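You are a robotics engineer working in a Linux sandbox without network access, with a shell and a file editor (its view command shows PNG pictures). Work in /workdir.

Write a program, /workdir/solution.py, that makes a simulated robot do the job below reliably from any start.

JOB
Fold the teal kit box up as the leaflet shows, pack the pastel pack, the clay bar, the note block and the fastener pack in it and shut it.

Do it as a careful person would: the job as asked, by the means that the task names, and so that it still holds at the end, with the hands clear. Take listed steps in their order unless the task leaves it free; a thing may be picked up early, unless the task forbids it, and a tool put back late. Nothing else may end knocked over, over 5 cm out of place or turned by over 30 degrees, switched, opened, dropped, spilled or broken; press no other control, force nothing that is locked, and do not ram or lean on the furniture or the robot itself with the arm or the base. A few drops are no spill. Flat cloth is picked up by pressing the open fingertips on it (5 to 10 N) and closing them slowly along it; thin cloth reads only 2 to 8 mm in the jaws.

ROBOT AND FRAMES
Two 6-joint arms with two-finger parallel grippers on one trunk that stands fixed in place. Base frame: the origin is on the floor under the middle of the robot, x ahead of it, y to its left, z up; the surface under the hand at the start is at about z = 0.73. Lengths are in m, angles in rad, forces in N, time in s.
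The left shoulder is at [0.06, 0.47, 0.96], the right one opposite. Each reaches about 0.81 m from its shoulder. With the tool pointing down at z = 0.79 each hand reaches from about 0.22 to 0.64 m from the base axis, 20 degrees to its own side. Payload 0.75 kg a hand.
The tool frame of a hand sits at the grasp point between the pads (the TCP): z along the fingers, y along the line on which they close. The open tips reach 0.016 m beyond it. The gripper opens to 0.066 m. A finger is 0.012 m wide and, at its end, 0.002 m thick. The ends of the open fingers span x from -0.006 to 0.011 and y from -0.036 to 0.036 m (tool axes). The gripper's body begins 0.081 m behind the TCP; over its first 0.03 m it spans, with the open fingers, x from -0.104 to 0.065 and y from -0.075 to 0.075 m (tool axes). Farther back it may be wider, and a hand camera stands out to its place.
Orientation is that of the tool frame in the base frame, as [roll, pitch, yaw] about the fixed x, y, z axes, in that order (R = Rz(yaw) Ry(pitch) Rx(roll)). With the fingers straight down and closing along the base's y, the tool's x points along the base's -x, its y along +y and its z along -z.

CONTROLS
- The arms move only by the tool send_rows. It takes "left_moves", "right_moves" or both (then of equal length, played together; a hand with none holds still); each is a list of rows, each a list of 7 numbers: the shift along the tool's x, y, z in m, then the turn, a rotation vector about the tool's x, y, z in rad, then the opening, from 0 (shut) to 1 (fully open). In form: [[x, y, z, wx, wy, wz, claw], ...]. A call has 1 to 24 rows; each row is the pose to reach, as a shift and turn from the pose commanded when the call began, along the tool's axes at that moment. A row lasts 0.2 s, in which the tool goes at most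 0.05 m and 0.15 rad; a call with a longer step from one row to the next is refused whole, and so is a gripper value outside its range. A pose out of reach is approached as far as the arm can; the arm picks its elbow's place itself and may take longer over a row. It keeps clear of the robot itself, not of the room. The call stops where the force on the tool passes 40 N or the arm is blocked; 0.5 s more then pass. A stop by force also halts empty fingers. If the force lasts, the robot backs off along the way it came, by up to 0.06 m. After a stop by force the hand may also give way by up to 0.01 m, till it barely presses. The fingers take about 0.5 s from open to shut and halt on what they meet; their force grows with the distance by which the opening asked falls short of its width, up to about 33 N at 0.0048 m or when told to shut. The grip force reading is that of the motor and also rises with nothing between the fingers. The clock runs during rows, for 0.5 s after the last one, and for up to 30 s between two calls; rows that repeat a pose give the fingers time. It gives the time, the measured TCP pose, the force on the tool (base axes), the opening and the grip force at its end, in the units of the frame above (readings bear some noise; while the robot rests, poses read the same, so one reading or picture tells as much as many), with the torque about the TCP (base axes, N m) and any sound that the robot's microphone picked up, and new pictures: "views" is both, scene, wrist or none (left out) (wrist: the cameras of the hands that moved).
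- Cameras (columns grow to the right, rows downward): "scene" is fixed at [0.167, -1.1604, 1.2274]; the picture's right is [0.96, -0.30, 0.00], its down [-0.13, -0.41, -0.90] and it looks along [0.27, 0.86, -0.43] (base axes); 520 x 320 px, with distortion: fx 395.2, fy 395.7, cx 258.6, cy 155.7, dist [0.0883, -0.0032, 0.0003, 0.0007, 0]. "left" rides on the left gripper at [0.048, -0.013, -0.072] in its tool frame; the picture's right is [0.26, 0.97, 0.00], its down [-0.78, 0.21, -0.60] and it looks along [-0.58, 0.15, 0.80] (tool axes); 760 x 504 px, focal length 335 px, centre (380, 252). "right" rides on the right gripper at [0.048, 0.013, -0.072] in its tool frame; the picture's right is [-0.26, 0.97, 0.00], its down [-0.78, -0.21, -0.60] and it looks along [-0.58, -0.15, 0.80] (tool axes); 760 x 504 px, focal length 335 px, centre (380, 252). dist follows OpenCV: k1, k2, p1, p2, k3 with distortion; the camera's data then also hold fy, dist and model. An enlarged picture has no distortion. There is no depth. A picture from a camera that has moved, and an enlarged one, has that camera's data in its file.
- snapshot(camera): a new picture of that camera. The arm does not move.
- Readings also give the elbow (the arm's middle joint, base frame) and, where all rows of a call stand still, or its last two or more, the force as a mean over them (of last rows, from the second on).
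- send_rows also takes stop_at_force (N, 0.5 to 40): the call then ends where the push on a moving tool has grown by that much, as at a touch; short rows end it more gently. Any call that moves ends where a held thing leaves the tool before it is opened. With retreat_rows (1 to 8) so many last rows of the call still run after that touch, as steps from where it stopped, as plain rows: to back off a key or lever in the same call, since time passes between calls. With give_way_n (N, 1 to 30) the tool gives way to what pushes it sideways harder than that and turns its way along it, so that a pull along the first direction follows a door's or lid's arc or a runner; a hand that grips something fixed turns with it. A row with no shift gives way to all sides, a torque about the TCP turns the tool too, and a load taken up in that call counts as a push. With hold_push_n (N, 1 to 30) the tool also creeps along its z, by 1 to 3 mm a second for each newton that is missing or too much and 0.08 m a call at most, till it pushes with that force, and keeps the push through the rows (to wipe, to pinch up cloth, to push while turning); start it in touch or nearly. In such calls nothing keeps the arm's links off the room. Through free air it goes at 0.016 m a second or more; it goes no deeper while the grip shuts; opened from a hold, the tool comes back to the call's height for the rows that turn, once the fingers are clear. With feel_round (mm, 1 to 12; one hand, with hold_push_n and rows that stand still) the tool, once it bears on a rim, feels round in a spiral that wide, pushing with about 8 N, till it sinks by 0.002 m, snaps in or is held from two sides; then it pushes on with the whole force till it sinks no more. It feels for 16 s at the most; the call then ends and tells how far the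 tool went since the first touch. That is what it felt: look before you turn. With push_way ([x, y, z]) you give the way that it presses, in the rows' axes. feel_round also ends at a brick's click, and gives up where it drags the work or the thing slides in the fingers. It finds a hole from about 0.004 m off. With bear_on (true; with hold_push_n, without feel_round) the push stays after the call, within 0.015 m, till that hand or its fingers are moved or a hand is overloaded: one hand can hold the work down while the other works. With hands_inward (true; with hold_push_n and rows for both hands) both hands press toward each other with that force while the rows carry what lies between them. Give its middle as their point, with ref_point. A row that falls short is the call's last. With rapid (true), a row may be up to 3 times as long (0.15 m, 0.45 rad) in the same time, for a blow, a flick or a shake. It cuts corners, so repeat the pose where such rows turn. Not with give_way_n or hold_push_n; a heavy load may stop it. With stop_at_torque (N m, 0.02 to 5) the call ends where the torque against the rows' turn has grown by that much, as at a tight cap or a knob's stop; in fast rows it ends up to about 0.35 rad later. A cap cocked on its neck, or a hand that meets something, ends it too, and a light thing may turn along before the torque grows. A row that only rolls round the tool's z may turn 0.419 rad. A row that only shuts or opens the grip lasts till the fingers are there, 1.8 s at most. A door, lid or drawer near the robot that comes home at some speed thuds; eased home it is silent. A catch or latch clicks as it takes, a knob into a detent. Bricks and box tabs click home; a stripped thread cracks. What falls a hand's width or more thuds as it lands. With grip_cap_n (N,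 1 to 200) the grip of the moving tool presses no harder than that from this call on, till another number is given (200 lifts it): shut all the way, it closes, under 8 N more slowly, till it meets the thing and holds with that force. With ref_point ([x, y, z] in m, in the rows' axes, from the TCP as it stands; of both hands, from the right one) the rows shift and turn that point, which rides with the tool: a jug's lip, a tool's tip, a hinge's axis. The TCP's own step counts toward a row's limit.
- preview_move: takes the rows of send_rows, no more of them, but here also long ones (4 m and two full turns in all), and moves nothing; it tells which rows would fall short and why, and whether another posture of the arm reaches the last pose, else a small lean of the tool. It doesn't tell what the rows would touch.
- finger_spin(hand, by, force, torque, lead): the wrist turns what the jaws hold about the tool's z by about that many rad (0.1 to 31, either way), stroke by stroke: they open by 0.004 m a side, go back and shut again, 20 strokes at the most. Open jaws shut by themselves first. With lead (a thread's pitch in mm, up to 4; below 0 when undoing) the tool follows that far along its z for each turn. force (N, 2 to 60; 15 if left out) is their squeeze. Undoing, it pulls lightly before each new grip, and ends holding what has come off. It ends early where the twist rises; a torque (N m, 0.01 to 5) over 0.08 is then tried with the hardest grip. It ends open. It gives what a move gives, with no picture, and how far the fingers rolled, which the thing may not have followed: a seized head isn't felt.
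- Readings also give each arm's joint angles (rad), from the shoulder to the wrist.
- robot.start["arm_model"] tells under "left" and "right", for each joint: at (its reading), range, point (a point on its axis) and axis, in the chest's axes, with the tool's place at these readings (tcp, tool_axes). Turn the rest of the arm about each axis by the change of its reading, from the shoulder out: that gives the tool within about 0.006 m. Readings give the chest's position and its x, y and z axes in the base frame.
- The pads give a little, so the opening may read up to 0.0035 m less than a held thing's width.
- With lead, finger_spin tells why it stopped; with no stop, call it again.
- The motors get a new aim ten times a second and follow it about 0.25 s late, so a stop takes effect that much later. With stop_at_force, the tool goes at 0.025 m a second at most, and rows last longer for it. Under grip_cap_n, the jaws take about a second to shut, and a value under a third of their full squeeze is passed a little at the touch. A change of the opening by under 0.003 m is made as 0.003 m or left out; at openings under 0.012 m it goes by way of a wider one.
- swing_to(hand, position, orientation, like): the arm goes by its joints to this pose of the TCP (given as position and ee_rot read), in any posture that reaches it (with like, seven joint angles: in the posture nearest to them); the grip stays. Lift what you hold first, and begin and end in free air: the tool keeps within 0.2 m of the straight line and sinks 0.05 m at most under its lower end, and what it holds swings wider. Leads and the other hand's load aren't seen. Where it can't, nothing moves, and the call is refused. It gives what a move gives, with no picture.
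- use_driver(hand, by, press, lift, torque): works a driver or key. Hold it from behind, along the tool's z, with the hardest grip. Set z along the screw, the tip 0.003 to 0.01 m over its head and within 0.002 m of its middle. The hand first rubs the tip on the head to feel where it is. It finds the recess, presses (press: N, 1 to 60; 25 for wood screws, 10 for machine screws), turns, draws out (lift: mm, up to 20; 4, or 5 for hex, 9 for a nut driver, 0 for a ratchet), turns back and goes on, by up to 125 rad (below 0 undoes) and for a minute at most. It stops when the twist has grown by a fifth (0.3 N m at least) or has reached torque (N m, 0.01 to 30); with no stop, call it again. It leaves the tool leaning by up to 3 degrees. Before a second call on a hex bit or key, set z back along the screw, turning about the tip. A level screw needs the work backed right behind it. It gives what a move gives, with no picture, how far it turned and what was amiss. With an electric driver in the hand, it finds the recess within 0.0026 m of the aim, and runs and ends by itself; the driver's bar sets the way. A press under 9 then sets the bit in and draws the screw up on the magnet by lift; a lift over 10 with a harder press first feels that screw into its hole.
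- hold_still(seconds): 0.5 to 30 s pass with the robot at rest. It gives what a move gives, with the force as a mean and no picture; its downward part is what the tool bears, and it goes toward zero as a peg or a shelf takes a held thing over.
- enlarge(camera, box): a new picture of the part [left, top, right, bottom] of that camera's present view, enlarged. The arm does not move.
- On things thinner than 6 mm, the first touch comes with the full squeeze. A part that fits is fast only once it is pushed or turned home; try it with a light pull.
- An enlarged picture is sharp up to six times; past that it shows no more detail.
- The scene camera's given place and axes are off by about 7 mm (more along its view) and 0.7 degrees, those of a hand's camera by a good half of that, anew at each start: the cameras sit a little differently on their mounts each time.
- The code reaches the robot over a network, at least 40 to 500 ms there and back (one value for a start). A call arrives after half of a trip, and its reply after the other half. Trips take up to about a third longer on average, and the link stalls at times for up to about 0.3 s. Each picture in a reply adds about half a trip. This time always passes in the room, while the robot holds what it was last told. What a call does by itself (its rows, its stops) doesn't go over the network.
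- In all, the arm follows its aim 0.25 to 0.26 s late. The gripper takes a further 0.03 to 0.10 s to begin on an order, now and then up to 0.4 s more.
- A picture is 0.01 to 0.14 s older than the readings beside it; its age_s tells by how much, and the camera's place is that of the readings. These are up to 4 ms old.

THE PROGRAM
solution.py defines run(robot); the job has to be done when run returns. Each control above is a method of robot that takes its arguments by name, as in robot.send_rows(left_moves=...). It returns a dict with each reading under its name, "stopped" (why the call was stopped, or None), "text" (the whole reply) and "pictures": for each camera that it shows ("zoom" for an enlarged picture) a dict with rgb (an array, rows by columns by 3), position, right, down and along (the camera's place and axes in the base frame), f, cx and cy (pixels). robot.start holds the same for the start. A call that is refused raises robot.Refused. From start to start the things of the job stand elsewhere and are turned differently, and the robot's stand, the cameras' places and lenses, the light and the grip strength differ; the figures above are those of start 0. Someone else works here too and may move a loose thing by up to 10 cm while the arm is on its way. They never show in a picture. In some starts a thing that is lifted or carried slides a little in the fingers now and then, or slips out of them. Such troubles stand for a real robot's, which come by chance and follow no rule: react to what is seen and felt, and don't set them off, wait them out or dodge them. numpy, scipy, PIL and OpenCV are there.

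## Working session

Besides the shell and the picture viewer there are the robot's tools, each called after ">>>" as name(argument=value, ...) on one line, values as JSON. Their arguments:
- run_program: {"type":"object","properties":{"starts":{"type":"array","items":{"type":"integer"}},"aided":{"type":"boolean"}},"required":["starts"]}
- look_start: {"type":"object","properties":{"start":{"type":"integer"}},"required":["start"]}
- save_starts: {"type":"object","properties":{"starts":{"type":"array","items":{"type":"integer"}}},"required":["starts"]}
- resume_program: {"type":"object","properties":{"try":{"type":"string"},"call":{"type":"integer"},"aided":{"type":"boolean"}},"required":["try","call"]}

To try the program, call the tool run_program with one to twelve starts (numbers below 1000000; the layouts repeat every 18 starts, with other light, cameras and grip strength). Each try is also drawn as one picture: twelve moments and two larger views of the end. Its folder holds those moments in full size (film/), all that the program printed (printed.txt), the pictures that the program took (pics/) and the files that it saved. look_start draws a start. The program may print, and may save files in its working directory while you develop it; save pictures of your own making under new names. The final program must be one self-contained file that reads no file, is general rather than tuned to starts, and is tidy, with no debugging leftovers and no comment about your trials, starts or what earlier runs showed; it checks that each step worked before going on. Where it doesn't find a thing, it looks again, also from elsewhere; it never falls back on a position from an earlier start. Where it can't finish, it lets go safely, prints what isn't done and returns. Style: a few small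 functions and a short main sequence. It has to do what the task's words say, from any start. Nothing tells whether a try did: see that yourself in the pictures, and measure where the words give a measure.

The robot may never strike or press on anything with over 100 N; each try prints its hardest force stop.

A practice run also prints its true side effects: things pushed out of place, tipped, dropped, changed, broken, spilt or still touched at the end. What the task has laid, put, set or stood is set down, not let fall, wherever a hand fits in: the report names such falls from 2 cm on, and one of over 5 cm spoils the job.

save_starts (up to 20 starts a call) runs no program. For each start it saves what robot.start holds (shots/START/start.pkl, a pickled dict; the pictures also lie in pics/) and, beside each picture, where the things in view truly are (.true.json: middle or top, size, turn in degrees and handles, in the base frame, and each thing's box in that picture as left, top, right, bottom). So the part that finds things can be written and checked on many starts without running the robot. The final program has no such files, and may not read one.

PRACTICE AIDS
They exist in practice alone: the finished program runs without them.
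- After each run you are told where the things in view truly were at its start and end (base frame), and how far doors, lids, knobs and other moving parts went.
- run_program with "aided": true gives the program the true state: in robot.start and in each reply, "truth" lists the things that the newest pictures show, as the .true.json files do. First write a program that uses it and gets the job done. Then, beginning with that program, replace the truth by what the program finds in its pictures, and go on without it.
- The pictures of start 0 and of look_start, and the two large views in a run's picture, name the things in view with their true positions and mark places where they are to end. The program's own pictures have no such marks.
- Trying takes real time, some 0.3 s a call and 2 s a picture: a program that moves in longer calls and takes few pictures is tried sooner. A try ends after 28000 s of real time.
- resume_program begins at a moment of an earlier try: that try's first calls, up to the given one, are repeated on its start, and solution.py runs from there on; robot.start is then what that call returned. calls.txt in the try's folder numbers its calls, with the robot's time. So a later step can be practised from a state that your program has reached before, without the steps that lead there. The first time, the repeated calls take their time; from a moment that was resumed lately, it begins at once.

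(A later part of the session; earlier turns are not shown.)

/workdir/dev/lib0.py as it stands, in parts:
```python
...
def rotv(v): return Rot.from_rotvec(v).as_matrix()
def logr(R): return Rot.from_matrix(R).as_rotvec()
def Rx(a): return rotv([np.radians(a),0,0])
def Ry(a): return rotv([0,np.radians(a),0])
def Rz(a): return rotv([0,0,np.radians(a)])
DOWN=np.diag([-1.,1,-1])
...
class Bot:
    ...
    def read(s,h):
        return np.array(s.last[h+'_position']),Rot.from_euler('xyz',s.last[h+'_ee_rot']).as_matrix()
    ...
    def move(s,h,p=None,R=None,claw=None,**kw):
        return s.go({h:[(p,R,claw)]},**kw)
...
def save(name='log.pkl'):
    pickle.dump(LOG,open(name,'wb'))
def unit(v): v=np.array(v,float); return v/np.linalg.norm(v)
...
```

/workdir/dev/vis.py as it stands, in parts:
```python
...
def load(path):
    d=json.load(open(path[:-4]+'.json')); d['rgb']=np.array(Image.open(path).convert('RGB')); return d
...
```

```bash
cd /workdir; cat > dev/kin.py <<'EOF'
SIDE={'left':1,'right':-1}
def _r(ax,a):
    c,s=np.cos(a),np.sin(a)
    return np.array([[1,0,0],[0,c,-s],[0,s,c]] if ax==0 else [[c,0,s],[0,1,0],[-s,0,c]] if ax==1 else [[c,-s,0],[s,c,0],[0,0,1]])
T0=np.array([[0,0,1.],[0,1,0],[-1,0,0]])
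def chain(h,q):
    """q: waist, shoulder, elbow, forearm roll, wrist pitch, wrist roll (all right-handed)"""
    p=np.array([0.06,0.47*SIDE[h],0.96]); R=np.eye(3); P=[];A=[]
    for ax,a,l in zip((2,1,1,0,1,0),(q[0],q[1],q[2]-np.pi/2,q[3],q[4],q[5]),((0,0,0),(0.06,0,0.3),(0.2,0,0),(0.1,0,0),(0.1,0,0),(0.0998,0,0))):
        P.append(p);A.append(R[:,ax]); R=R@_r(ax,a); p=p+R@l
    return p,R@T0,np.array(P),np.array(A)
def fk(h,q): return chain(h,q)[:2]
def qread(h,r):
    q=np.array(r[h+'_joint angles'])[[0,1,3,4,5,6]]
    return q*([-1,1,1,-1,1,-1] if h=='left' else 1)
def jac(h,q):
    p,R,P,A=chain(h,q); return np.vstack([np.cross(A,p-P).T,A.T])
def ik(h,p,R,q):
    q=np.array(q,float)
    for i in range(30):
        p0,R0=fk(h,q); e=np.r_[p-p0,logr(R@R0.T)]
        if np.abs(e).max()<1e-7: break
        J=jac(h,q); d=np.linalg.solve(J.T@J+1e-6*np.eye(6),J.T@e); q=q+d*min(1,0.3/np.abs(d).max())
    return q
def ik0(h,p,R,flip=False):
    w=p-0.1998*R[:,2]-[0.06,0.47*SIDE[h],0.96]
    q0=np.arctan2(w[1],w[0]); r=np.hypot(w[0],w[1]); d=np.hypot(r,w[2]); L1=np.hypot(.06,.3);L2=.3
    if d>L1+L2: return None
    a=np.arccos((L1*L1+d*d-L2*L2)/(2*L1*d)); bb=np.arccos((L1*L1+L2*L2-d*d)/(2*L1*L2))
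    el=np.arctan2(w[2],r)+a
    q1=np.pi/2-el-np.arctan2(.06,.3); pitch=-(el-(np.pi-bb)); q2=pitch+np.pi/2-q1
    M=(_r(2,q0)@_r(1,pitch)).T@R@T0.T
    q4=np.arccos(np.clip(M[0,0],-1,1)); q3=np.arctan2(M[1,0],-M[2,0]); q5=np.arctan2(M[0,1],M[0,2])
    if flip: q4=-q4;q3=(q3+2*np.pi)%(2*np.pi)-np.pi;q5=(q5+2*np.pi)%(2*np.pi)-np.pi
    return np.array([q0,q1,q2,q3,q4,q5])
EOF
cat > dev/e5.py <<'EOF'
def run(robot):
    b=Bot(robot)
    t=b.truth['teal kit box']; c=np.array(t['centre']); c[2]=0.73; B=Rz(t['yaw']+90)
    rng=np.random.default_rng(1)
    park={'left':[0.33,0.3,1.0],'right':[0.3,-0.42,1.12]}
    for h,o in (('right','left'),('left','right')):
        b.move(o,b.cmd[o][0]*[1,1,0]+[0,0,1.08]); b.move(o,park[o],DOWN)
        for i in range(22):
            while True:
                yaw=rng.uniform(-100,100); tilt=rng.uniform(-10,35); side=rng.uniform(-30,30)
                R=B@Rz(yaw)@Ry(tilt)@Rx(side)@DOWN
                look=R@unit([-0.3,0,0.9])
                p=c+B@[rng.uniform(-0.03,0.08),rng.uniform(-0.05,0.05),0]-look*rng.uniform(0.07,0.2)
                q=ik0(h,p,R)
                w=p-0.12*R[:,2]
                if q is not None and q[2]>0.5 and abs(q[5])<2.6 and q[4]>0.3 and q[4]<2.1 and abs(q[3])<1.6 and p[2]>0.80 and w[0]>0.27 and w[1]>-0.28 and w[0]<0.5: break
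            b.move(h,p,R,hold=2,views='wrist',tag='cal'+h)
            for k in range(3):
                d=rng.normal(size=3)*[0.001,0.003,0.008][k]
                p=p+d; R=rotv(rng.normal(size=3)*[0.003,0.01,0.02][k])@R
                b.move(h,p,R,hold=int(rng.integers(0,3)),tag='jog'+h)
    save()
EOF
cat dev/lib0.py dev/kin.py dev/e5.py > solution.py
python3 - <<'EOF'
exec(open('/workdir/dev/lib0.py').read());exec(open('/workdir/dev/kin.py').read())
L=pickle.load(open('/workdir/runs/004_start12/log.pkl','rb'))
for e in L[::4]:
    r=e['r']
    if 'left_position' not in r: continue
    for h in SIDE:
        q=qread(h,r); p,R=fk(h,q); R1=Rot.from_euler('xyz',r[h+'_ee_rot']).as_matrix()
        print(h,(p-r[h+'_position'])*1000,logr(R.T@R1)*1000,(ik0(h,np.array(r[h+'_position']),R1)-q)*1000)
EOF
```

```text
left [ 0.6433 -0.2422  0.0059] [-1.0463  0.7607 -0.5731] [-0.7093 -1.2954  1.9452  0.2478  0.6186 -1.3185]
right [ 0.125  -0.0044 -0.2045] [-0.8579 -0.6527  2.2808] [ 0.1282 -1.1959  1.2045  0.1566 -1.0757  2.3918]
left [ 0.3116 -0.206   0.1056] [-0.791  -2.1336  0.7853] [-1.0579 -1.9387  2.8245  1.9274 -2.1367 -0.6278]
right [ 0.2537  0.8398 -0.2735] [ 1.7295 -0.0284  2.1861] [-0.4962 -2.5016  3.6698 -1.9496  0.0727  0.668 ]
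left [ 0.6579 -0.4937  0.1653] [0.0241 1.479  0.7909] [ 0.5077 -1.7839  2.8397 -0.9079  0.1234  1.4697]
right [ 0.1701  0.1665 -0.7451] [ 0.5663 -1.3469  0.1667] [ 0.7549 -1.8071  0.4392 -1.5589  1.2254  1.5037]
left [ 0.3319 -0.2152 -0.4435] [-1.7802 -1.6315 -1.0108] [-0.1459 -2.647   3.3935 -3.5154 -2.3761  2.0515]
right [0.2292 0.9058 0.2954] [ 1.8788 -2.6541  2.262 ] [-0.6395 -0.4289  1.832   0.4303  1.8189  1.469 ]
```

>>> run_program(starts=[7,14], aided=true)

```text
start 7: the program ran to its end; ended at 311 s after 180 calls; force stops 1, the hardest at 40 N; side effects: none; picture: runs/008_start7/film.png
truly, at the start (base frame, m): teal kit box middle [0.335, -0.153, 0.731], turned -84.0 degrees; pastel pack middle [0.423, 0.202, 0.747], turned -82.0 degrees; teal kit box inside top [0.337, -0.152, 0.733], turned -84.0 degrees; clay bar middle [0.333, 0.19, 0.748], turned -82.0 degrees; note block middle [0.436, 0.1, 0.747], turned -82.0 degrees; fastener pack middle [0.347, 0.088, 0.748], turned -82.0 degrees; school goods board middle [0.384, 0.151, 0.734], turned -82.0 degrees; teal kit box left front ear middle [0.235, -0.06, 0.731], turned to -0.0 degrees (shut 90.0, open 0.0); teal kit box left side middle [0.325, -0.05, 0.731], turned to 0.0 degrees (shut 90.0, open 0.0); teal kit box front wall middle [0.248, -0.162, 0.731], turned to -0.0 degrees (shut 90.0, open 0.0); teal kit box wall top middle [0.223, -0.164, 0.731], turned to -0.0 degrees (shut 90.0, open 0.0); teal kit box inner wall middle [0.198, -0.167, 0.731], turned to -0.0 degrees (shut 90.0, open 0.0); teal kit box left back ear middle [0.412, -0.041, 0.731], turned to 0.0 degrees (shut 90.0, open 0.0); teal kit box left lid wing middle [0.499, -0.042, 0.731], turned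 to 0.0 degrees (shut 90.0, open 0.0); teal kit box back wall middle [0.423, -0.143, 0.731], turned to -0.0 degrees (shut 90.0, open 0.0); teal kit box right front ear middle [0.256, -0.265, 0.731], turned to -0.0 degrees (shut 90.0, open 0.0)
truly, at the end (base frame, m): teal kit box middle [0.335, -0.153, 0.731], turned -84.0 degrees; pastel pack middle [0.423, 0.202, 0.747], turned -82.0 degrees; teal kit box inside top [0.337, -0.152, 0.733], turned -84.0 degrees; clay bar middle [0.333, 0.19, 0.748], turned -82.0 degrees; note block middle [0.436, 0.1, 0.747], turned -82.0 degrees; fastener pack middle [0.347, 0.088, 0.748], turned -82.0 degrees; teal kit box left lid wing middle [0.499, -0.042, 0.731], turned to 0.0 degrees (shut 90.0, open 0.0); teal kit box left back ear middle [0.412, -0.041, 0.731], turned to 0.0 degrees (shut 90.0, open 0.0); school goods board middle [0.384, 0.151, 0.734], turned -82.0 degrees; teal kit box lid middle [0.506, -0.135, 0.731], turned to -0.0 degrees (shut 90.0, open 0.0); teal kit box left side middle [0.325, -0.05, 0.731], turned to 0.0 degrees (shut 90.0, open 0.0); teal kit box back wall middle [0.423, -0.143, 0.731], turned to -0.0 degrees (shut 90.0, open 0.0); teal kit box lid flap middle [0.584, -0.126, 0.731], turned to 0.0 degrees (shut 90.0, open 0.0); teal kit box right back ear middle [0.433, -0.246, 0.731], turned to 0.0 degrees (shut 90.0, open 0.0); teal kit box left front ear middle [0.235, -0.06, 0.731], turned to -0.0 degrees (shut 90.0, open 0.0); teal kit box front wall middle [0.248, -0.162, 0.731], turned to -0.0 degrees (shut 90.0, open 0.0)
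truly, parts that move: teal kit box left front ear turns from 90 (shut) to 0 (open) degrees: -0 at the start, -0 to -0 on the way, -0 at the end; teal kit box left side turns from 90 (shut) to 0 (open) degrees: 0 at the start, 0 to 0 on the way, 0 at the end; teal kit box front wall turns from 90 (shut) to 0 (open) degrees: -0 at the start, -0 to -0 on the way, -0 at the end; teal kit box wall top turns from 90 (shut) to 0 (open) degrees: -0 at the start, -0 to -0 on the way, -0 at the end; teal kit box inner wall turns from 90 (shut) to 0 (open) degrees: -0 at the start, -0 to -0 on the way, -0 at the end; teal kit box left back ear turns from 90 (shut) to 0 (open) degrees: 0 at the start, 0 to 0 on the way, 0 at the end; teal kit box left lid wing turns from 90 (shut) to 0 (open) degrees: 0 at the start, 0 to 0 on the way, 0 at the end; teal kit box back wall turns from 90 (shut) to 0 (open) degrees: -0 at the start, -0 to -0 on the way, -0 at the end
STOPPED clock: 191.7
left_position: [0.4093, 0.0582, 0.9016]
left_ee_rot: [-2.869, -0.035, -3.121]
left_ft_force: [3.9, -3.5, 1.2]
left_ft_torque: [0.05, 0.07, -0.07]
left_gripper_width: 0.0659
left_gripper_force: 0.0
left_joint angles: [0.789, 0.586, 0.0, 1.265, 0.236, 1.124, 0.73]
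left_elbow: [0.212, 0.317, 1.1769]
left hand out of reach, approached as far as the arm can: row 3 (row 3: the arm would meet the other arm; short by 0.008 m and 0.14 rad)
right_position: [0.4075, -0.0811, 0.9213]
right_ee_rot: [2.513, 0.181, 0.544]
right_ft_force: [4.4, 8.4, -0.9]
right_ft_torque: [-0.04, 0.06, 0.04]
right_gripper_width: 0.0659
right_gripper_force: 0.1
right_joint angles: [1.018, 1.124, 0.0, 0.298, -0.56, 2.107, -2.925]
right_elbow: [0.2162, -0.2181, 1.036]
left joints allow a turn about the tool's z of: [1.047, -2.269]
chest position: [-0.0001, 0.0, 0.9599]
chest axes: [[1.0, 0.0, 0.0], [0.0, 1.0, 0.0], [0.0, 0.0, 1.0]]
stops so far: 1, the hardest at 40 N
stopped in row 4 (left hand): the force on the tool passed its limit at 40 N (the readings are from after the stop); the commanded pose is now the measured one

start 14: the program ran to its end; ended at 292 s after 180 calls; force stops 0; side effects: none; picture: runs/008_start14/film.png
truly, at the start (base frame, m): teal kit box middle [0.368, -0.143, 0.731], turned -101.0 degrees; pastel pack middle [0.42, 0.154, 0.747], turned -93.0 degrees; teal kit box inside top [0.369, -0.144, 0.733], turned -101.0 degrees; clay bar middle [0.33, 0.158, 0.748], turned -93.0 degrees; note block middle [0.415, 0.051, 0.747], turned -93.0 degrees; fastener pack middle [0.325, 0.055, 0.748], turned -93.0 degrees; teal kit box front wall middle [0.281, -0.126, 0.731], turned to -0.0 degrees (shut 90.0, open 0.0); teal kit box wall top middle [0.256, -0.122, 0.731], turned to -0.0 degrees (shut 90.0, open 0.0); teal kit box left front ear middle [0.298, -0.025, 0.731], turned to -0.0 degrees (shut 90.0, open 0.0); teal kit box left side middle [0.387, -0.042, 0.731], turned to 0.0 degrees (shut 90.0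, open 0.0); teal kit box inner wall middle [0.232, -0.117, 0.731], turned to 0.0 degrees (shut 90.0, open 0.0); school goods board middle [0.373, 0.111, 0.734], turned -93.0 degrees; teal kit box back wall middle [0.454, -0.16, 0.731], turned to -0.0 degrees (shut 90.0, open 0.0); teal kit box right front ear middle [0.259, -0.227, 0.731], turned to -0.0 degrees (shut 90.0, open 0.0); teal kit box right side middle [0.348, -0.245, 0.731], turned to 0.0 degrees (shut 90.0, open 0.0); teal kit box left back ear middle [0.473, -0.059, 0.731], turned to 0.0 degrees (shut 90.0, open 0.0)
truly, at the end (base frame, m): teal kit box middle [0.368, -0.143, 0.731], turned -101.0 degrees; pastel pack middle [0.42, 0.154, 0.747], turned -93.0 degrees; teal kit box inside top [0.369, -0.144, 0.733], turned -101.0 degrees; clay bar middle [0.33, 0.158, 0.748], turned -93.0 degrees; note block middle [0.415, 0.051, 0.747], turned -93.0 degrees; fastener pack middle [0.325, 0.055, 0.748], turned -93.0 degrees; teal kit box left side middle [0.387, -0.042, 0.731], turned to 0.0 degrees (shut 90.0, open 0.0); school goods board middle [0.373, 0.111, 0.734], turned -93.0 degrees; teal kit box left front ear middle [0.298, -0.025, 0.731], turned to -0.0 degrees (shut 90.0, open 0.0); teal kit box left back ear middle [0.473, -0.059, 0.731], turned to 0.0 degrees (shut 90.0, open 0.0); teal kit box front wall middle [0.281, -0.126, 0.731], turned to -0.0 degrees (shut 90.0, open 0.0); teal kit box wall top middle [0.256, -0.122, 0.731], turned to -0.0 degrees (shut 90.0, open 0.0); teal kit box back wall middle [0.454, -0.16, 0.731], turned to -0.0 degrees (shut 90.0, open 0.0); teal kit box inner wall middle [0.232, -0.117, 0.731], turned to 0.0 degrees (shut 90.0, open 0.0); teal kit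 box left lid wing middle [0.556, -0.085, 0.731], turned to 0.0 degrees (shut 90.0, open 0.0); teal kit box lid middle [0.536, -0.176, 0.731], turned to -0.0 degrees (shut 90.0, open 0.0)
truly, parts that move: teal kit box front wall turns from 90 (shut) to 0 (open) degrees: -0 at the start, -0 to -0 on the way, -0 at the end; teal kit box wall top turns from 90 (shut) to 0 (open) degrees: -0 at the start, -0 to -0 on the way, -0 at the end; teal kit box left front ear turns from 90 (shut) to 0 (open) degrees: -0 at the start, -0 to -0 on the way, -0 at the end; teal kit box left side turns from 90 (shut) to 0 (open) degrees: 0 at the start, 0 to 0 on the way, 0 at the end; teal kit box inner wall turns from 90 (shut) to 0 (open) degrees: 0 at the start, 0 to 0 on the way, 0 at the end; teal kit box back wall turns from 90 (shut) to 0 (open) degrees: -0 at the start, -0 to -0 on the way, -0 at the end; teal kit box right front ear turns from 90 (shut) to 0 (open) degrees: -0 at the start, -0 to -0 on the way, -0 at the end; teal kit box right side turns from 90 (shut) to 0 (open) degrees: 0 at the start, 0 to 0 on the way, 0 at the end
```

```bash
cd /workdir; cat > dev/an1.py <<'EOF'
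exec(open('/workdir/dev/lib0.py').read());exec(open('/workdir/dev/kin.py').read())
import matplotlib
EOF
python3 -c "import matplotlib" ; python3 - <<'EOF'
exec(open('/workdir/dev/lib0.py').read());exec(open('/workdir/dev/kin.py').read())
for run in ['008_start7','008_start14']:
    L=pickle.load(open(f'/workdir/runs/{run}/log.pkl','rb'))
    for i,e in enumerate(L):
        for l in e['r']['text'].split('\n'):
            if ':' not in l or not any(l.startswith(k) for k in ['clock','left_','right_','chest','left joints','right joints']): print(run,i,l[:230])
L=pickle.load(open(f'/workdir/runs/008_start14/log.pkl','rb'))
h='right';prev=None
for e in L[:42]:
    r=e['r']; q=qread(h,r); qc=ik(h,*e['cmd'][h],q); qm=ik(h,np.array(r[h+'_position']),Rot.from_euler('xyz',r[h+'_ee_rot']).as_matrix(),q)
    if prev is not None: print(np.round((qc-prev)*1000).astype(int),np.round((qm-qc)*1000,1),np.round((q-qm)*1000,1))
    prev=qc
EOF
```

```text
008_start7 63 right hand out of reach, approached as far as the arm can: row 14 (row 14: joint 6 at its end (1 is at the shoulder); short by 0.001 m and 0.122 rad)
008_start7 66 right hand out of reach, approached as far as the arm can: row 1 (row 1: joint 6 at its end (1 is at the shoulder); short by 0.016 m and 0.035 rad)
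008_start7 67 right hand out of reach, approached as far as the arm can: row 1 (row 1: joint 6 at its end (1 is at the shoulder); short by 0.003 m and 0.122 rad)
008_start7 75 right hand out of reach, approached as far as the arm can: row 1 (row 1: joint 6 at its end (1 is at the shoulder); short by 0.009 m and 0.087 rad)
008_start7 82 right hand out of reach, approached as far as the arm can: row 1 (row 1: joint 5 at its end (1 is at the shoulder); short by 0.01 m and 0.035 rad)
008_start7 91 right hand out of reach, approached as far as the arm can: row 1 (row 1: joint 5 at its end (1 is at the shoulder); short by 0.008 m and 0.0 rad)
008_start7 92 right hand out of reach, approached as far as the arm can: row 1 (row 1: joint 5 at its end (1 is at the shoulder); short by 0.021 m and 0.122 rad)
008_start7 93 left hand out of reach, approached as far as the arm can: row 9 (row 9: the arm would meet the other arm; short by 0.019 m and 0.035 rad)
008_start7 96 left hand out of reach, approached as far as the arm can: row 1 (row 1: the arm would meet the other arm; short by 0.02 m and 0.035 rad)
008_start7 97 left hand out of reach, approached as far as the arm can: row 1 (row 1: the arm would meet the other arm; short by 0.008 m and 0.122 rad)
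008_start7 100 left hand out of reach, approached as far as the arm can: row 1 (row 1: the arm would meet the other arm; short by 0.019 m and 0.052 rad)
008_start7 101 left hand out of reach, approached as far as the arm can: row 1 (row 1: the arm would meet the other arm; short by 0.019 m and 0.122 rad)
008_start7 104 left hand out of reach, approached as far as the arm can: row 1 (row 1: the arm would meet the other arm; short by 0.032 m and 0.017 rad)
008_start7 109 left hand out of reach, approached as far as the arm can: row 3 (row 3: the arm would meet the other arm; short by 0.008 m and 0.14 rad)
008_start7 109 stops so far: 1, the hardest at 40 N
008_start7 109 stopped in row 4 (left hand): the force on the tool passed its limit at 40 N (the readings are from after the stop); the commanded pose is now the measured one
008_start7 110 left hand out of reach, approached as far as the arm can: row 5 (row 5: the arm would meet the other arm; short by 0.021 m and 0.122 rad)
008_start7 110 stops so far: 1, the hardest at 40 N
008_start7 111 stops so far: 1, the hardest at 40 N
008_start7 112 stops so far: 1, the hardest at 40 N
008_start7 113 left hand out of reach, approached as far as the arm can: row 1 (row 1: the arm would meet the other arm; short by 0.011 m and 0.035 rad)
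008_start7 113 stops so far: 1, the hardest at 40 N
008_start7 114 stops so far: 1, the hardest at 40 N
008_start7 115 stops so far: 1, the hardest at 40 N
008_start7 116 left hand out of reach, approached as far as the arm can: row 1 (row 1: the arm would meet the other arm; short by 0.009 m and 0.035 rad)
008_start7 116 stops so far: 1, the hardest at 40 N
008_start7 117 left hand out of reach, approached as far as the arm can: row 8 (row 8: the arm would meet the other arm; short by 0.009 m and 0.157 rad)
008_start7 117 stops so far: 1, the hardest at 40 N
008_start7 118 stops so far: 1, the hardest at 40 N
008_start7 119 stops so far: 1, the hardest at 40 N
008_start7 120 stops so far: 1, the hardest at 40 N
008_start7 121 stops so far: 1, the hardest at 40 N
008_start7 122 stops so far: 1, the hardest at 40 N
008_start7 123 stops so far: 1, the hardest at 40 N
008_start7 124 stops so far: 1, the hardest at 40 N
008_start7 125 left hand out of reach, approached as far as the arm can: row 4 (row 4: the arm is stretched; short by 0.01 m and 0.122 rad)
008_start7 125 stops so far: 1, the hardest at 40 N
008_start7 126 stops so far: 1, the hardest at 40 N
008_start7 127 stops so far: 1, the hardest at 40 N
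008_start7 128 stops so far: 1, the hardest at 40 N
008_start7 129 left hand out of reach, approached as far as the arm can: row 12 (row 12: the arm would meet the other arm; short by 0.004 m and 0.105 rad)
008_start7 129 stops so far: 1, the hardest at 40 N
008_start7 130 stops so far: 1, the hardest at 40 N
008_start7 131 stops so far: 1, the hardest at 40 N
008_start7 132 stops so far: 1, the hardest at 40 N
008_start7 133 stops so far: 1, the hardest at 40 N
008_start7 134 stops so far: 1, the hardest at 40 N
008_start7 135 stops so far: 1, the hardest at 40 N
008_start7 136 stops so far: 1, the hardest at 40 N
008_start7 137 left hand out of reach, approached as far as the arm can: row 5 (row 5: joint 2 at its end (1 is at the shoulder); short by 0.006 m and 0.14 rad)
008_start7 137 stops so far: 1, the hardest at 40 N
008_start7 138 stops so far: 1, the hardest at 40 N
008_start7 139 stops so far: 1, the hardest at 40 N
008_start7 140 left hand out of reach, approached as far as the arm can: row 1 (row 1: joint 2 at its end (1 is at the shoulder); short by 0.006 m and 0.017 rad)
008_start7 140 stops so far: 1, the hardest at 40 N
008_start7 141 left hand out of reach, approached as far as the arm can: row 11 (row 11: joint 2 at its end (1 is at the shoulder); short by 0.005 m and 0.07 rad)
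008_start7 141 stops so far: 1, the hardest at 40 N
008_start7 142 stops so far: 1, the hardest at 40 N
008_start7 143 stops so far: 1, the hardest at 40 N
008_start7 144 left hand out of reach, approached as far as the arm can: row 1 (row 1: joint 2 at its end (1 is at the shoulder); short by 0.015 m and 0.07 rad)
008_start7 144 stops so far: 1, the hardest at 40 N
008_start7 145 stops so far: 1, the hardest at 40 N
008_start7 146 stops so far: 1, the hardest at 40 N
008_start7 147 stops so far: 1, the hardest at 40 N
008_start7 148 stops so far: 1, the hardest at 40 N
008_start7 149 left hand out of reach, approached as far as the arm can: row 3 (row 3: the arm would meet the other arm; short by 0.003 m and 0.017 rad)
008_start7 149 stops so far: 1, the hardest at 40 N
008_start7 150 stops so far: 1, the hardest at 40 N
008_start7 151 stops so far: 1, the hardest at 40 N
008_start7 152 left hand out of reach, approached as far as the arm can: row 1 (row 1: the arm would meet the other arm; short by 0.006 m and 0.017 rad)
008_start7 152 stops so far: 1, the hardest at 40 N
008_start7 153 stops so far: 1, the hardest at 40 N
008_start7 154 stops so far: 1, the hardest at 40 N
008_start7 155 stops so far: 1, the hardest at 40 N
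008_start7 156 stops so far: 1, the hardest at 40 N
008_start7 157 left hand out of reach, approached as far as the arm can: row 5 (row 5: the arm would meet the other arm; short by 0.011 m and 0.105 rad)
008_start7 157 stops so far: 1, the hardest at 40 N
008_start7 158 stops so far: 1, the hardest at 40 N
008_start7 159 stops so far: 1, the hardest at 40 N
008_start7 160 stops so far: 1, the hardest at 40 N
008_start7 161 stops so far: 1, the hardest at 40 N
008_start7 162 stops so far: 1, the hardest at 40 N
008_start7 163 stops so far: 1, the hardest at 40 N
008_start7 164 stops so far: 1, the hardest at 40 N
008_start7 165 stops so far: 1, the hardest at 40 N
008_start7 166 stops so far: 1, the hardest at 40 N
008_start7 167 stops so far: 1, the hardest at 40 N
008_start7 168 stops so far: 1, the hardest at 40 N
008_start7 169 stops so far: 1, the hardest at 40 N
008_start7 170 stops so far: 1, the hardest at 40 N
008_start7 171 stops so far: 1, the hardest at 40 N
008_start7 172 stops so far: 1, the hardest at 40 N
008_start7 173 stops so far: 1, the hardest at 40 N
008_start7 174 stops so far: 1, the hardest at 40 N
008_start7 175 stops so far: 1, the hardest at 40 N
008_start7 176 stops so far: 1, the hardest at 40 N
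008_start7 177 stops so far: 1, the hardest at 40 N
008_start7 178 stops so far: 1, the hardest at 40 N
008_start7 179 stops so far: 1, the hardest at 40 N
008_start7 180 stops so far: 1, the hardest at 40 N
008_start14 148 left hand out of reach, approached as far as the arm can: row 1 (row 1: joint 2 at its end (1 is at the shoulder); short by 0.016 m and 0.052 rad)
[0 0 0 0 0 0] [ 0.1 -1.   1.5 -0.4 -3.3 -0.9] [-0.7  2.9 -3.7  0.   3.6  0. ]
[0 0 0 0 0 0] [ 0.1 -1.   1.5 -0.4 -3.3 -0.9] [-0.7  2.9 -3.7  0.   1.6  0. ]
[  -60   141   218    39  -230 -1018] [  3.9   2.4 -14.2   0.8  -1.3   5.7] [-0.1  3.6 -3.2 -0.6  1.8  0.9]
[ 0 -2  5  2 -4  0] [  3.4   5.4 -19.7  -1.    4.5   5.4] [-0.   2.6 -2.7 -0.4  0.4 -0.2]
[-7 -3  8 20 -9 11] [  4.8   8.3 -11.1  -2.8  -2.1  -3.7] [ 0.9  2.5 -2.4 -0.6  2.  -0.8]
[ 23 -26  57   4 -30 -23] [ -4.   18.1 -12.2   0.    1.9   2.2] [ 0.5  2.3 -0.2 -0.4  0.3  1.3]
[-294  194 -200  307  251 -119] [-0.9 -8.7 12.1  2.4 -3.6 -3.7] [-0.3  1.2 -2.6 -0.3  1.1  0. ]
[ 0  2  0  0 -3  3] [-0.7 -4.6  4.6  3.  -0.2 -5.8] [-0.7  2.7 -4.  -0.4  4.2 -0.8]
[  2   6 -11  -4  13  -1] [-3.6 -6.   7.6  3.6 -0.9 -4.9] [-0.2  1.6 -3.3 -2.2  1.8 -1.1]
[ 19 -13  34   5 -44 -18] [-5.8  6.8 -7.4  0.7 -0.7  2.2] [ 1.1  2.3 -3.2  0.2  1.1 -2. ]
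[ 475 -215  151 -626 -120  269] [-3.4 11.9 -7.7 -0.9  0.7 -8.6] [-0.3  2.7 -1.6 -0.9  0.5  0.1]
[1 0 1 4 1 5] [-3.7 12.2 -7.7 -5.5  4.  -4. ] [-1.1  1.9 -0.3  0.2 -0.2 -1.1]
[-10   1   5   1 -16 -17] [ 6.1  9.6 -9.4 -4.3  6.9  4. ] [-1.   3.1 -1.5 -0.4 -1.  -0.6]
[-11 -25  45   6  -9 -16] [ 3.4  9.5 -0.9 -2.8 -3.5  8.4] [-1.1  1.4 -1.5 -0.8  1.5 -0.5]
[-520  -15  286  703 -380 -738] [  4.8 -11.8  -1.8   8.7   2.   -6.1] [-0.3  1.2 -2.3 -0.4  0.6 -1.3]
[ 2  2 -4 -2  2  0] [  4.  -12.2   4.2  10.8  -2.5  -6.7] [-1.1  2.9 -2.  -0.7  2.8 -1.1]
[ 13 -13  19 -11  -6  26] [ -1.2  -0.3   3.9  15.2  -5.4 -12.7] [ 0.1  3.8 -4.8 -0.5  4.6  1.5]
[ 14 -31   9   2 -12  42] [ -3.9   8.9  -2.8  11.1   3.9 -13. ] [ 0.6  1.8 -2.3 -2.5  0.7  0.3]
[ 142  229 -588 -294  306 2814] [-4.2 -9.6  4.8  0.4  8.  -1.1] [-0.6 -0.   0.2  1.8 -2.8 -2. ]
[-7  7 -2  7  1 -6] [  2.7 -10.7   8.1   5.5   4.2  -0.6] [ 0.4  1.3 -0.6  0.1 -0.3  0.7]
[-6  5 -3  0  5 -2] [  5.3 -11.1   7.5   5.1   4.8  -2.5] [-0.7  1.8 -2.  -0.  -0.9 -1.6]
[  2   4  15 -16 -31   3] [ 2.7 -6.4 -8.7 11.1  4.  -6.4] [ 0.1  0.  -0.9  0.5 -0.4  0.9]
[ 263  370 -524 -295  508 -929] [ -2.2   6.2 -17.2  -2.3  13.3   5.1] [-1.2  3.1 -6.2  1.5  2.4 -1.8]
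[  1   6 -11   1  10   1] [-2.6  0.9 -6.9 -3.   3.7  4.3] [-0.3  2.6 -5.4  1.4  2.  -1.9]
[  2 -40  78   1 -57   9] [ -4.4  33.7 -31.9  -1.8  16.2  -5.5] [-0.6  1.1 -2.6  0.5 -0.2 -1.1]
[ 10  44 -77  -5  45 -10] [-4.8 -1.1 -3.8  1.3  5.7  1.3] [-1.2  2.6 -5.6  1.6  3.6 -1.1]
[ -412  -683  1317  1284 -1140  -277] [  8.9  14.  -10.2   9.4   4.2  -0.3] [-1.   1.4 -2.3  0.9  1.6 -3.8]
[  2  -1  -3 -15   0  18] [  5.9  12.6  -5.8  19.8   0.6 -14.9] [ 0.5  2.4 -1.6  2.5  0.5 -2.4]
[  2   8 -21 -17  15  -6] [ 4.4  4.8  4.   5.3 -2.2  2.4] [-0.1  1.9 -1.8  1.   2.7 -3.3]
[-27  12  14  51 -15 -99] [ 10.2  -7.4 -10.9  -2.1   1.8  14. ] [ 0.3  2.  -1.1  2.2  2.  -2.9]
[  296    49  -403 -1039   564   317] [  1.2 -11.8   7.7   1.3   0.    7. ] [ 0.3  0.8 -1.7  0.7  2.5 -0.3]
[-3  3 -1  9 -2 -5] [  4.8 -10.8   6.6   0.3   0.5   8.2] [ 1.1  2.5 -1.9 -0.5  1.1 -0.4]
[ -8  10 -15   4  27   3] [ 7.6 -8.3  3.3  0.8  4.1  5.7] [-0.9  3.5 -2.4 -0.2  2.  -0.6]
[-12   2   3  -9  -1  17] [ 5.5 -7.8 -1.9  6.8  6.7 -6.3] [-1.1  1.8 -2.5  0.2  0.3 -1.1]
[  46  617 -977  -57  742  680] [-1.8 -4.6  3.2 -0.6  0.5 -3.4] [-0.9  3.7 -2.9  0.   1.1 -0.2]
[  0 -11  20   2 -11   5] [-1.8  6.  -9.7  1.   1.1 -2.7] [ 0.4  2.  -2.5 -0.   0.2 -1.1]
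[ -2 -21  32 -14 -13  -1] [ -0.2  25.6 -18.5   3.7   7.5  -2.4] [ 0.4 -0.9  0.5 -0.2 -1.2 -0.5]
[ -6 -23  78  24 -92  16] [  5.   30.  -25.7  -2.8   9.2  -0.7] [ 0.9  2.4 -2.4  0.5 -0.1 -0.5]
[-164  -96  310   75 -165 -848] [  7.2  23.9 -16.4   3.    4.5   4.2] [-0.9  1.4  0.8  1.8 -0.3 -0.7]
[-2  3 -2  0  0 -2] [  8.6  19.2 -11.5   3.5   1.6   5.1] [-0.4  3.2 -1.9  1.   2.2 -0.2]
[ 6 10  2  2 -8 20] [  2.3   9.5 -14.    1.3   7.2  -1.7] [ 0.   1.  -0.8  0.9  1.2 -1.4]Traceback (most recent call last):
  File "<string>", line 1, in <module>
    import matplotlib
ModuleNotFoundError: No module named 'matplotlib'
```

```bash
cd /workdir; cat > dev/model.py <<'EOF'
import cv2
CARD=3.0
def _both(half): return half+[(u,-v) for u,v in half[::-1]]
# name: parent, hinge point, hinge axis, outline (mm, flat blank)
PANELS={
 'floor':(None,None,None,_both([(-66.5,81.5),(66.5,81.5)])),
 'front':('floor',(-66.5,0),(0,1),_both([(-109.6,83),(-66.5,83)])),
 'top':('front',(-109.6,0),(0,1),_both([(-116.3,78.5),(-109.6,78.5)])),
 'inner':('top',(-116.3,0),(0,1),_both([(-157,78.5),(-116.3,78.5)])),
 'back':('floor',(66.5,0),(0,-1),_both([(66.5,83),(109.6,83)])),
 'lid':('back',(109.6,0),(0,-1),_both([(109.6,78),(232.3,78)])),
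 'flap':('lid',(232.3,0),(0,-1),_both([(232.3,73),(266.5,60.5)])),
}
for _s,_n in ((1,'L'),(-1,'R')):
    _m=lambda P:[(u,v*_s) for u,v in P][::_s]
    PANELS['side'+_n]=('floor',(0,81.5*_s),(_s,0),_m([(-64.5,81.5),(-64.5,124.6),(63.2,124.6),(63.2,81.5)]))
    PANELS['fear'+_n]=('side'+_n,(-63.2,0),(0,1),_m([(-117.1,84),(-117.1,112),(-100,122),(-63.2,122),(-63.2,84)]))
    PANELS['bear'+_n]=('side'+_n,(63.2,0),(0,-1),_m([(63.2,85),(63.2,122.5),(94,122.5),(111.9,113),(111.9,85)]))
    PANELS['wing'+_n]=('lid',(0,77.1*_s),(_s,0),_m([(116,77.1),(118.5,86),(126,96),(138,105),(154,113),(212,113),(226,77.1)]))
def panel_frames(ang):
    """name -> (R,t): flat mm coordinates to box mm coordinates (z=0 is the table)"""
    F={}
    for n,(par,pt,ax,_) in PANELS.items():
        if par is None: F[n]=(np.eye(3),np.array([0,0,CARD/2])); continue
        R=rotv(np.radians(ang.get(n,0))*np.array([*ax,0.])); c=np.array([*pt,0.]); Rp,tp=F[par]
        F[n]=(Rp@R,tp+Rp@(c-R@c))
    return F
def _samples(step=4.0):
    S=[]
    for k,(n,(_,_,_,P)) in enumerate(PANELS.items()):
        P=np.array(P,float)
        for j,(a,b) in enumerate(zip(P,np.roll(P,-1,0))):
            L=np.linalg.norm(b-a); m=int(max(0,L-3)/step+0.5)
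            for f in (np.arange(m)+0.5)/max(m,1): S.append([k,j,*(a+(b-a)*(1.5+f*(L-3))/L),*((b-a)/L)])
    return np.array(S)
SAMPLES=_samples()
def project(cam,t,R,P):
    q=(P-t)@R; z=np.maximum(q[...,2:],1e-3)
    return q[...,:2]/z*cam['f']+[cam['cx'],cam['cy']]
def prism(n,F):
    P=np.array(PANELS[n][3],float); R,t=F[n]
    return np.vstack([np.c_[P,np.full(len(P),z)] for z in (-CARD/2,CARD/2)])@R.T+t
def draw_mask(cam,t,R,hulls):
    m=np.zeros(cam['rgb'].shape[:2],np.uint8)
    for H in hulls:
        z=(H-t)@R[:,2]
        if z.max()<10: continue
        if z.min()<10:
            a,b=H[z>=10],H[z<10]; za,zb=z[z>=10],z[z<10]
            f=((za[:,None]-10)/(za[:,None]-zb[None]))[...,None]
            H=np.vstack([a,(a[:,None]*(1-f)+b[None]*f).reshape(-1,3)])
        cv2.fillConvexPoly(m,cv2.convexHull(np.round((project(cam,t,R,H)-0.5)*8).astype(np.int32)),1,shift=3)
    return m
def sample(img,q,interp=cv2.INTER_LINEAR,border=0):
    q=(q-0.5).astype(np.float32)
    return cv2.remap(img,q[...,0].reshape(len(q),-1),q[...,1].reshape(len(q),-1),interp,borderValue=border)
def silhouette(cam,t,R,ang):
    """outline points in view: panel index, flat point, picture normal, sample index"""
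    F=panel_frames(ang); names=list(PANELS); k=SAMPLES[:,0].astype(int)
    Rs=np.array([F[n][0] for n in names])[k]; ts=np.array([F[n][1] for n in names])[k]
    X=np.einsum('nij,nj->ni',Rs[:,:,:2],SAMPLES[:,2:4])+ts; D=np.einsum('nij,nj->ni',Rs[:,:,:2],SAMPLES[:,4:6]); N=Rs[:,:,2]*CARD/2
    q=project(cam,t,R,X); d=project(cam,t,R,X+D)-q; nrm=d[:,::-1]*[1,-1]/(np.linalg.norm(d,axis=1)[:,None]+1e-9)
    mask=draw_mask(cam,t,R,[prism(n,F) for n in names]); h,w=mask.shape; out=[]
    for s in (1,-1):
        face=np.sign(np.sum((project(cam,t,R,X+N)-q)*nrm*s,1)); p=project(cam,t,R,X+N*face[:,None])
        ok=((X-t)@R[:,2]>25)&(p[:,0]>6)&(p[:,0]<w-6)&(p[:,1]>6)&(p[:,1]<h-6)
        ok&=sample(mask,p[:,None]+s*nrm[:,None]*np.array([2,4,6.])[:,None],cv2.INTER_NEAREST).max(1)==0
        ok&=sample(mask,p-s*nrm*3,cv2.INTER_NEAREST)[:,0]==1
        out.append((k[ok],np.c_[SAMPLES[ok,2:4],face[ok]*CARD/2],s*nrm[ok],np.flatnonzero(ok)))
    return [np.concatenate(x) for x in zip(*out)]
def place(k,X,ang):
    F=panel_frames(ang); names=list(PANELS)
    return np.einsum('nij,nj->ni',np.array([F[n][0] for n in names])[k],X)+np.array([F[n][1] for n in names])[k]
def prepare(cam):
    im=cv2.GaussianBlur(cam['rgb'].astype(np.float32),(0,0),0.8)
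    return im
def find_edges(im,p,n,reach):
    """offset along n of the nearest clear step from teal to a lighter ground, nan where there is none"""
    s=np.arange(-reach-5,reach+5.1,0.5); c=sample(im,p[:,None]+n[:,None]*s[:,None])
    red=c[...,0]; teal=((c[...,1]+c[...,2])/2-red)/((c[...,1]+c[...,2])/2+red+8)
    i=np.arange(10,len(s)-10)
    grad=red[:,i+1]-red[:,i-1]
    inside=np.maximum(teal[:,i-6],teal[:,i-10]); 
    ok=(inside>0.17)&(teal[:,i+6]<0.12)&(red[:,i+4]>1.6*red[:,i-4])&(red[:,i+6]>45)
    ok&=(grad>=red[:,i+2]-red[:,i])&(grad>=red[:,i]-red[:,i-2])
    score=np.where(ok,grad/(red[:,i+6]+1)*np.exp(-0.5*(s[i]/reach)**2),0)
    j=score.argmax(1); r=np.arange(len(p)); m=i[j]
    a,b,cc=red[r,m]-red[r,m-2],grad[r,j],red[r,m+2]-red[r,m]
    off=s[m]+0.25*(a-cc)/np.minimum(a-2*b+cc,-1e-6)
    return np.where(score[r,j]>0.05,off,np.nan)
def fit_camera(cam,t,R,ang={},reaches=(30,20,12,6,4,3,3)):
    im=prepare(cam); t0,R0=t,R
    for reach in reaches:
        k,X,n,idx=silhouette(cam,t,R,ang); P=place(k,X,ang); p=project(cam,t,R,P)
        off=find_edges(im,p,n,reach); ok=np.isfinite(off); P,n,idx=P[ok],n[ok],idx[ok]; tg=np.sum(p[ok]*n,1)+off[ok]
        if ok.sum()<20: return None
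        res=lambda x:np.sum(project(cam,t+x[:3],rotv(x[3:]/1000)@R,P)*n,1)-tg
        x=np.zeros(6)
        for it in range(6):
            r=res(x); J=np.array([(res(x+e*0.01)-r)/0.01 for e in np.eye(6)]).T
            w=1/(1+(r/(reach/(2+it)))**2)
            W=np.diag([1/10**2]*3+[1/50**2]*3); x0=np.r_[t-t0,logr(R@R0.T)*1000]
            H=J.T@(J*w[:,None])+W
            x=x-np.linalg.solve(H,J.T@(w*r)+W@(x+x0))
        r=res(x); t,R=t+x[:3],rotv(x[3:]/1000)@R
    return dict(t=t,R=R,res=r,idx=idx,P=P,n=n,H=H,found=ok.mean())
def overlay(cam,t,R,ang,col=(255,0,0),im=None):
    im=cam['rgb'].copy() if im is None else im; F=panel_frames(ang)
    for n in PANELS:
        H=prism(n,F); m=len(H)//2
        if ((H-t)@R[:,2]).min()<5: continue
        cv2.polylines(im,[np.round((project(cam,t,R,H[m:])-0.5)*8).astype(np.int32)],True,col,1,cv2.LINE_AA,shift=3)
    return im
EOF
cat > dev/an2.py <<'EOF'
for f in ('lib0','kin','model'): exec(open(f'/workdir/dev/{f}.py').read())
from PIL import Image
out=[];ims=[]
for run in ['008_start7','008_start14']:
    L=pickle.load(open(f'/workdir/runs/{run}/log.pkl','rb'))
    T={t['name']:t for e in L for t in e['r'].get('truth',[])}
    c=np.array(T['teal kit box']['centre']);c[2]=0.73; d=np.array(T['teal kit box lid flap']['centre'])-T['teal kit box inner wall']['centre']
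    B=Rz(np.degrees(np.arctan2(d[1],d[0])))
    for e in L:
        if not e['tag'].startswith('cal') or not e['r'].get('pictures'): continue
        h=e['tag'][3:]; cam=e['r']['pictures'][h]
        t=B.T@(cam['position']-c)*1000; R=B.T@np.array([cam['right'],cam['down'],cam['along']]).T
        R=Rot.from_matrix(R).as_matrix()
        f=fit_camera(cam,t,R)
        if f is None: continue
        f.update(run=run,h=h,t0=t,R0=R,r={k:v for k,v in e['r'].items() if k!='pictures'},B=B,c=c,cmd=e['cmd'][h],f=cam['f']); out.append(f)
        if len(out)%13==1: ims.append(overlay(cam,f['t'],f['R'],{}))
pickle.dump(out,open('/workdir/dev/fits.pkl','wb'))
print(len(out),np.median([np.median(abs(f['res'])) for f in out]))
Image.fromarray(np.vstack([np.hstack(ims[:2]),np.hstack(ims[2:4])])).save('/workdir/m.png')
# residual by edge, in mm
acc={}
for f in out:
    if np.median(abs(f['res']))>0.7: continue
    for i,r,P,n in zip(f['idx'],f['res'],f['P'],f['n']):
        s=SAMPLES[i]; nn=np.array([-s[5],s[4],0]); cam=dict(f=f['f'],cx=0,cy=0)
        g=(project(cam,f['t'],f['R'],P+nn)-project(cam,f['t'],f['R'],P))@n
        if abs(g)>0.6: acc.setdefault((int(s[0]),int(s[1])),[]).append((s[2]*s[4]+s[3]*s[5],-r/g))
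names=list(PANELS)
for (k,j),v in sorted(acc.items()):
    v=np.array(v); P=np.array(PANELS[names[k]][3]); a,b=P[j],P[(j+1)%len(P)]; d=unit(b-a)
    if len(v)<15: continue
    m=np.median(v[:,1]); v=v[abs(v[:,1]-m)<1.5]
    pf=np.polyfit(v[:,0],v[:,1],1) if np.ptp(v[:,0])>1 else [0,m]
    print(names[k],a,b,len(v),'out %.2f  ends %.2f %.2f'%(m,np.polyval(pf,a@d),np.polyval(pf,b@d)))
EOF
time python3 dev/an2.py
```

```text
Traceback (most recent call last):
  File "/workdir/dev/an2.py", line 7, in <module>
    c=np.array(T['teal kit box']['centre']);c[2]=0.73; d=np.array(T['teal kit box lid flap']['centre'])-T['teal kit box inner wall']['centre']
                                                                  ~^^^^^^^^^^^^^^^^^^^^^^^^^
KeyError: 'teal kit box lid flap'

real	0m3.306s
user	0m2.302s
sys	0m0.340s
```

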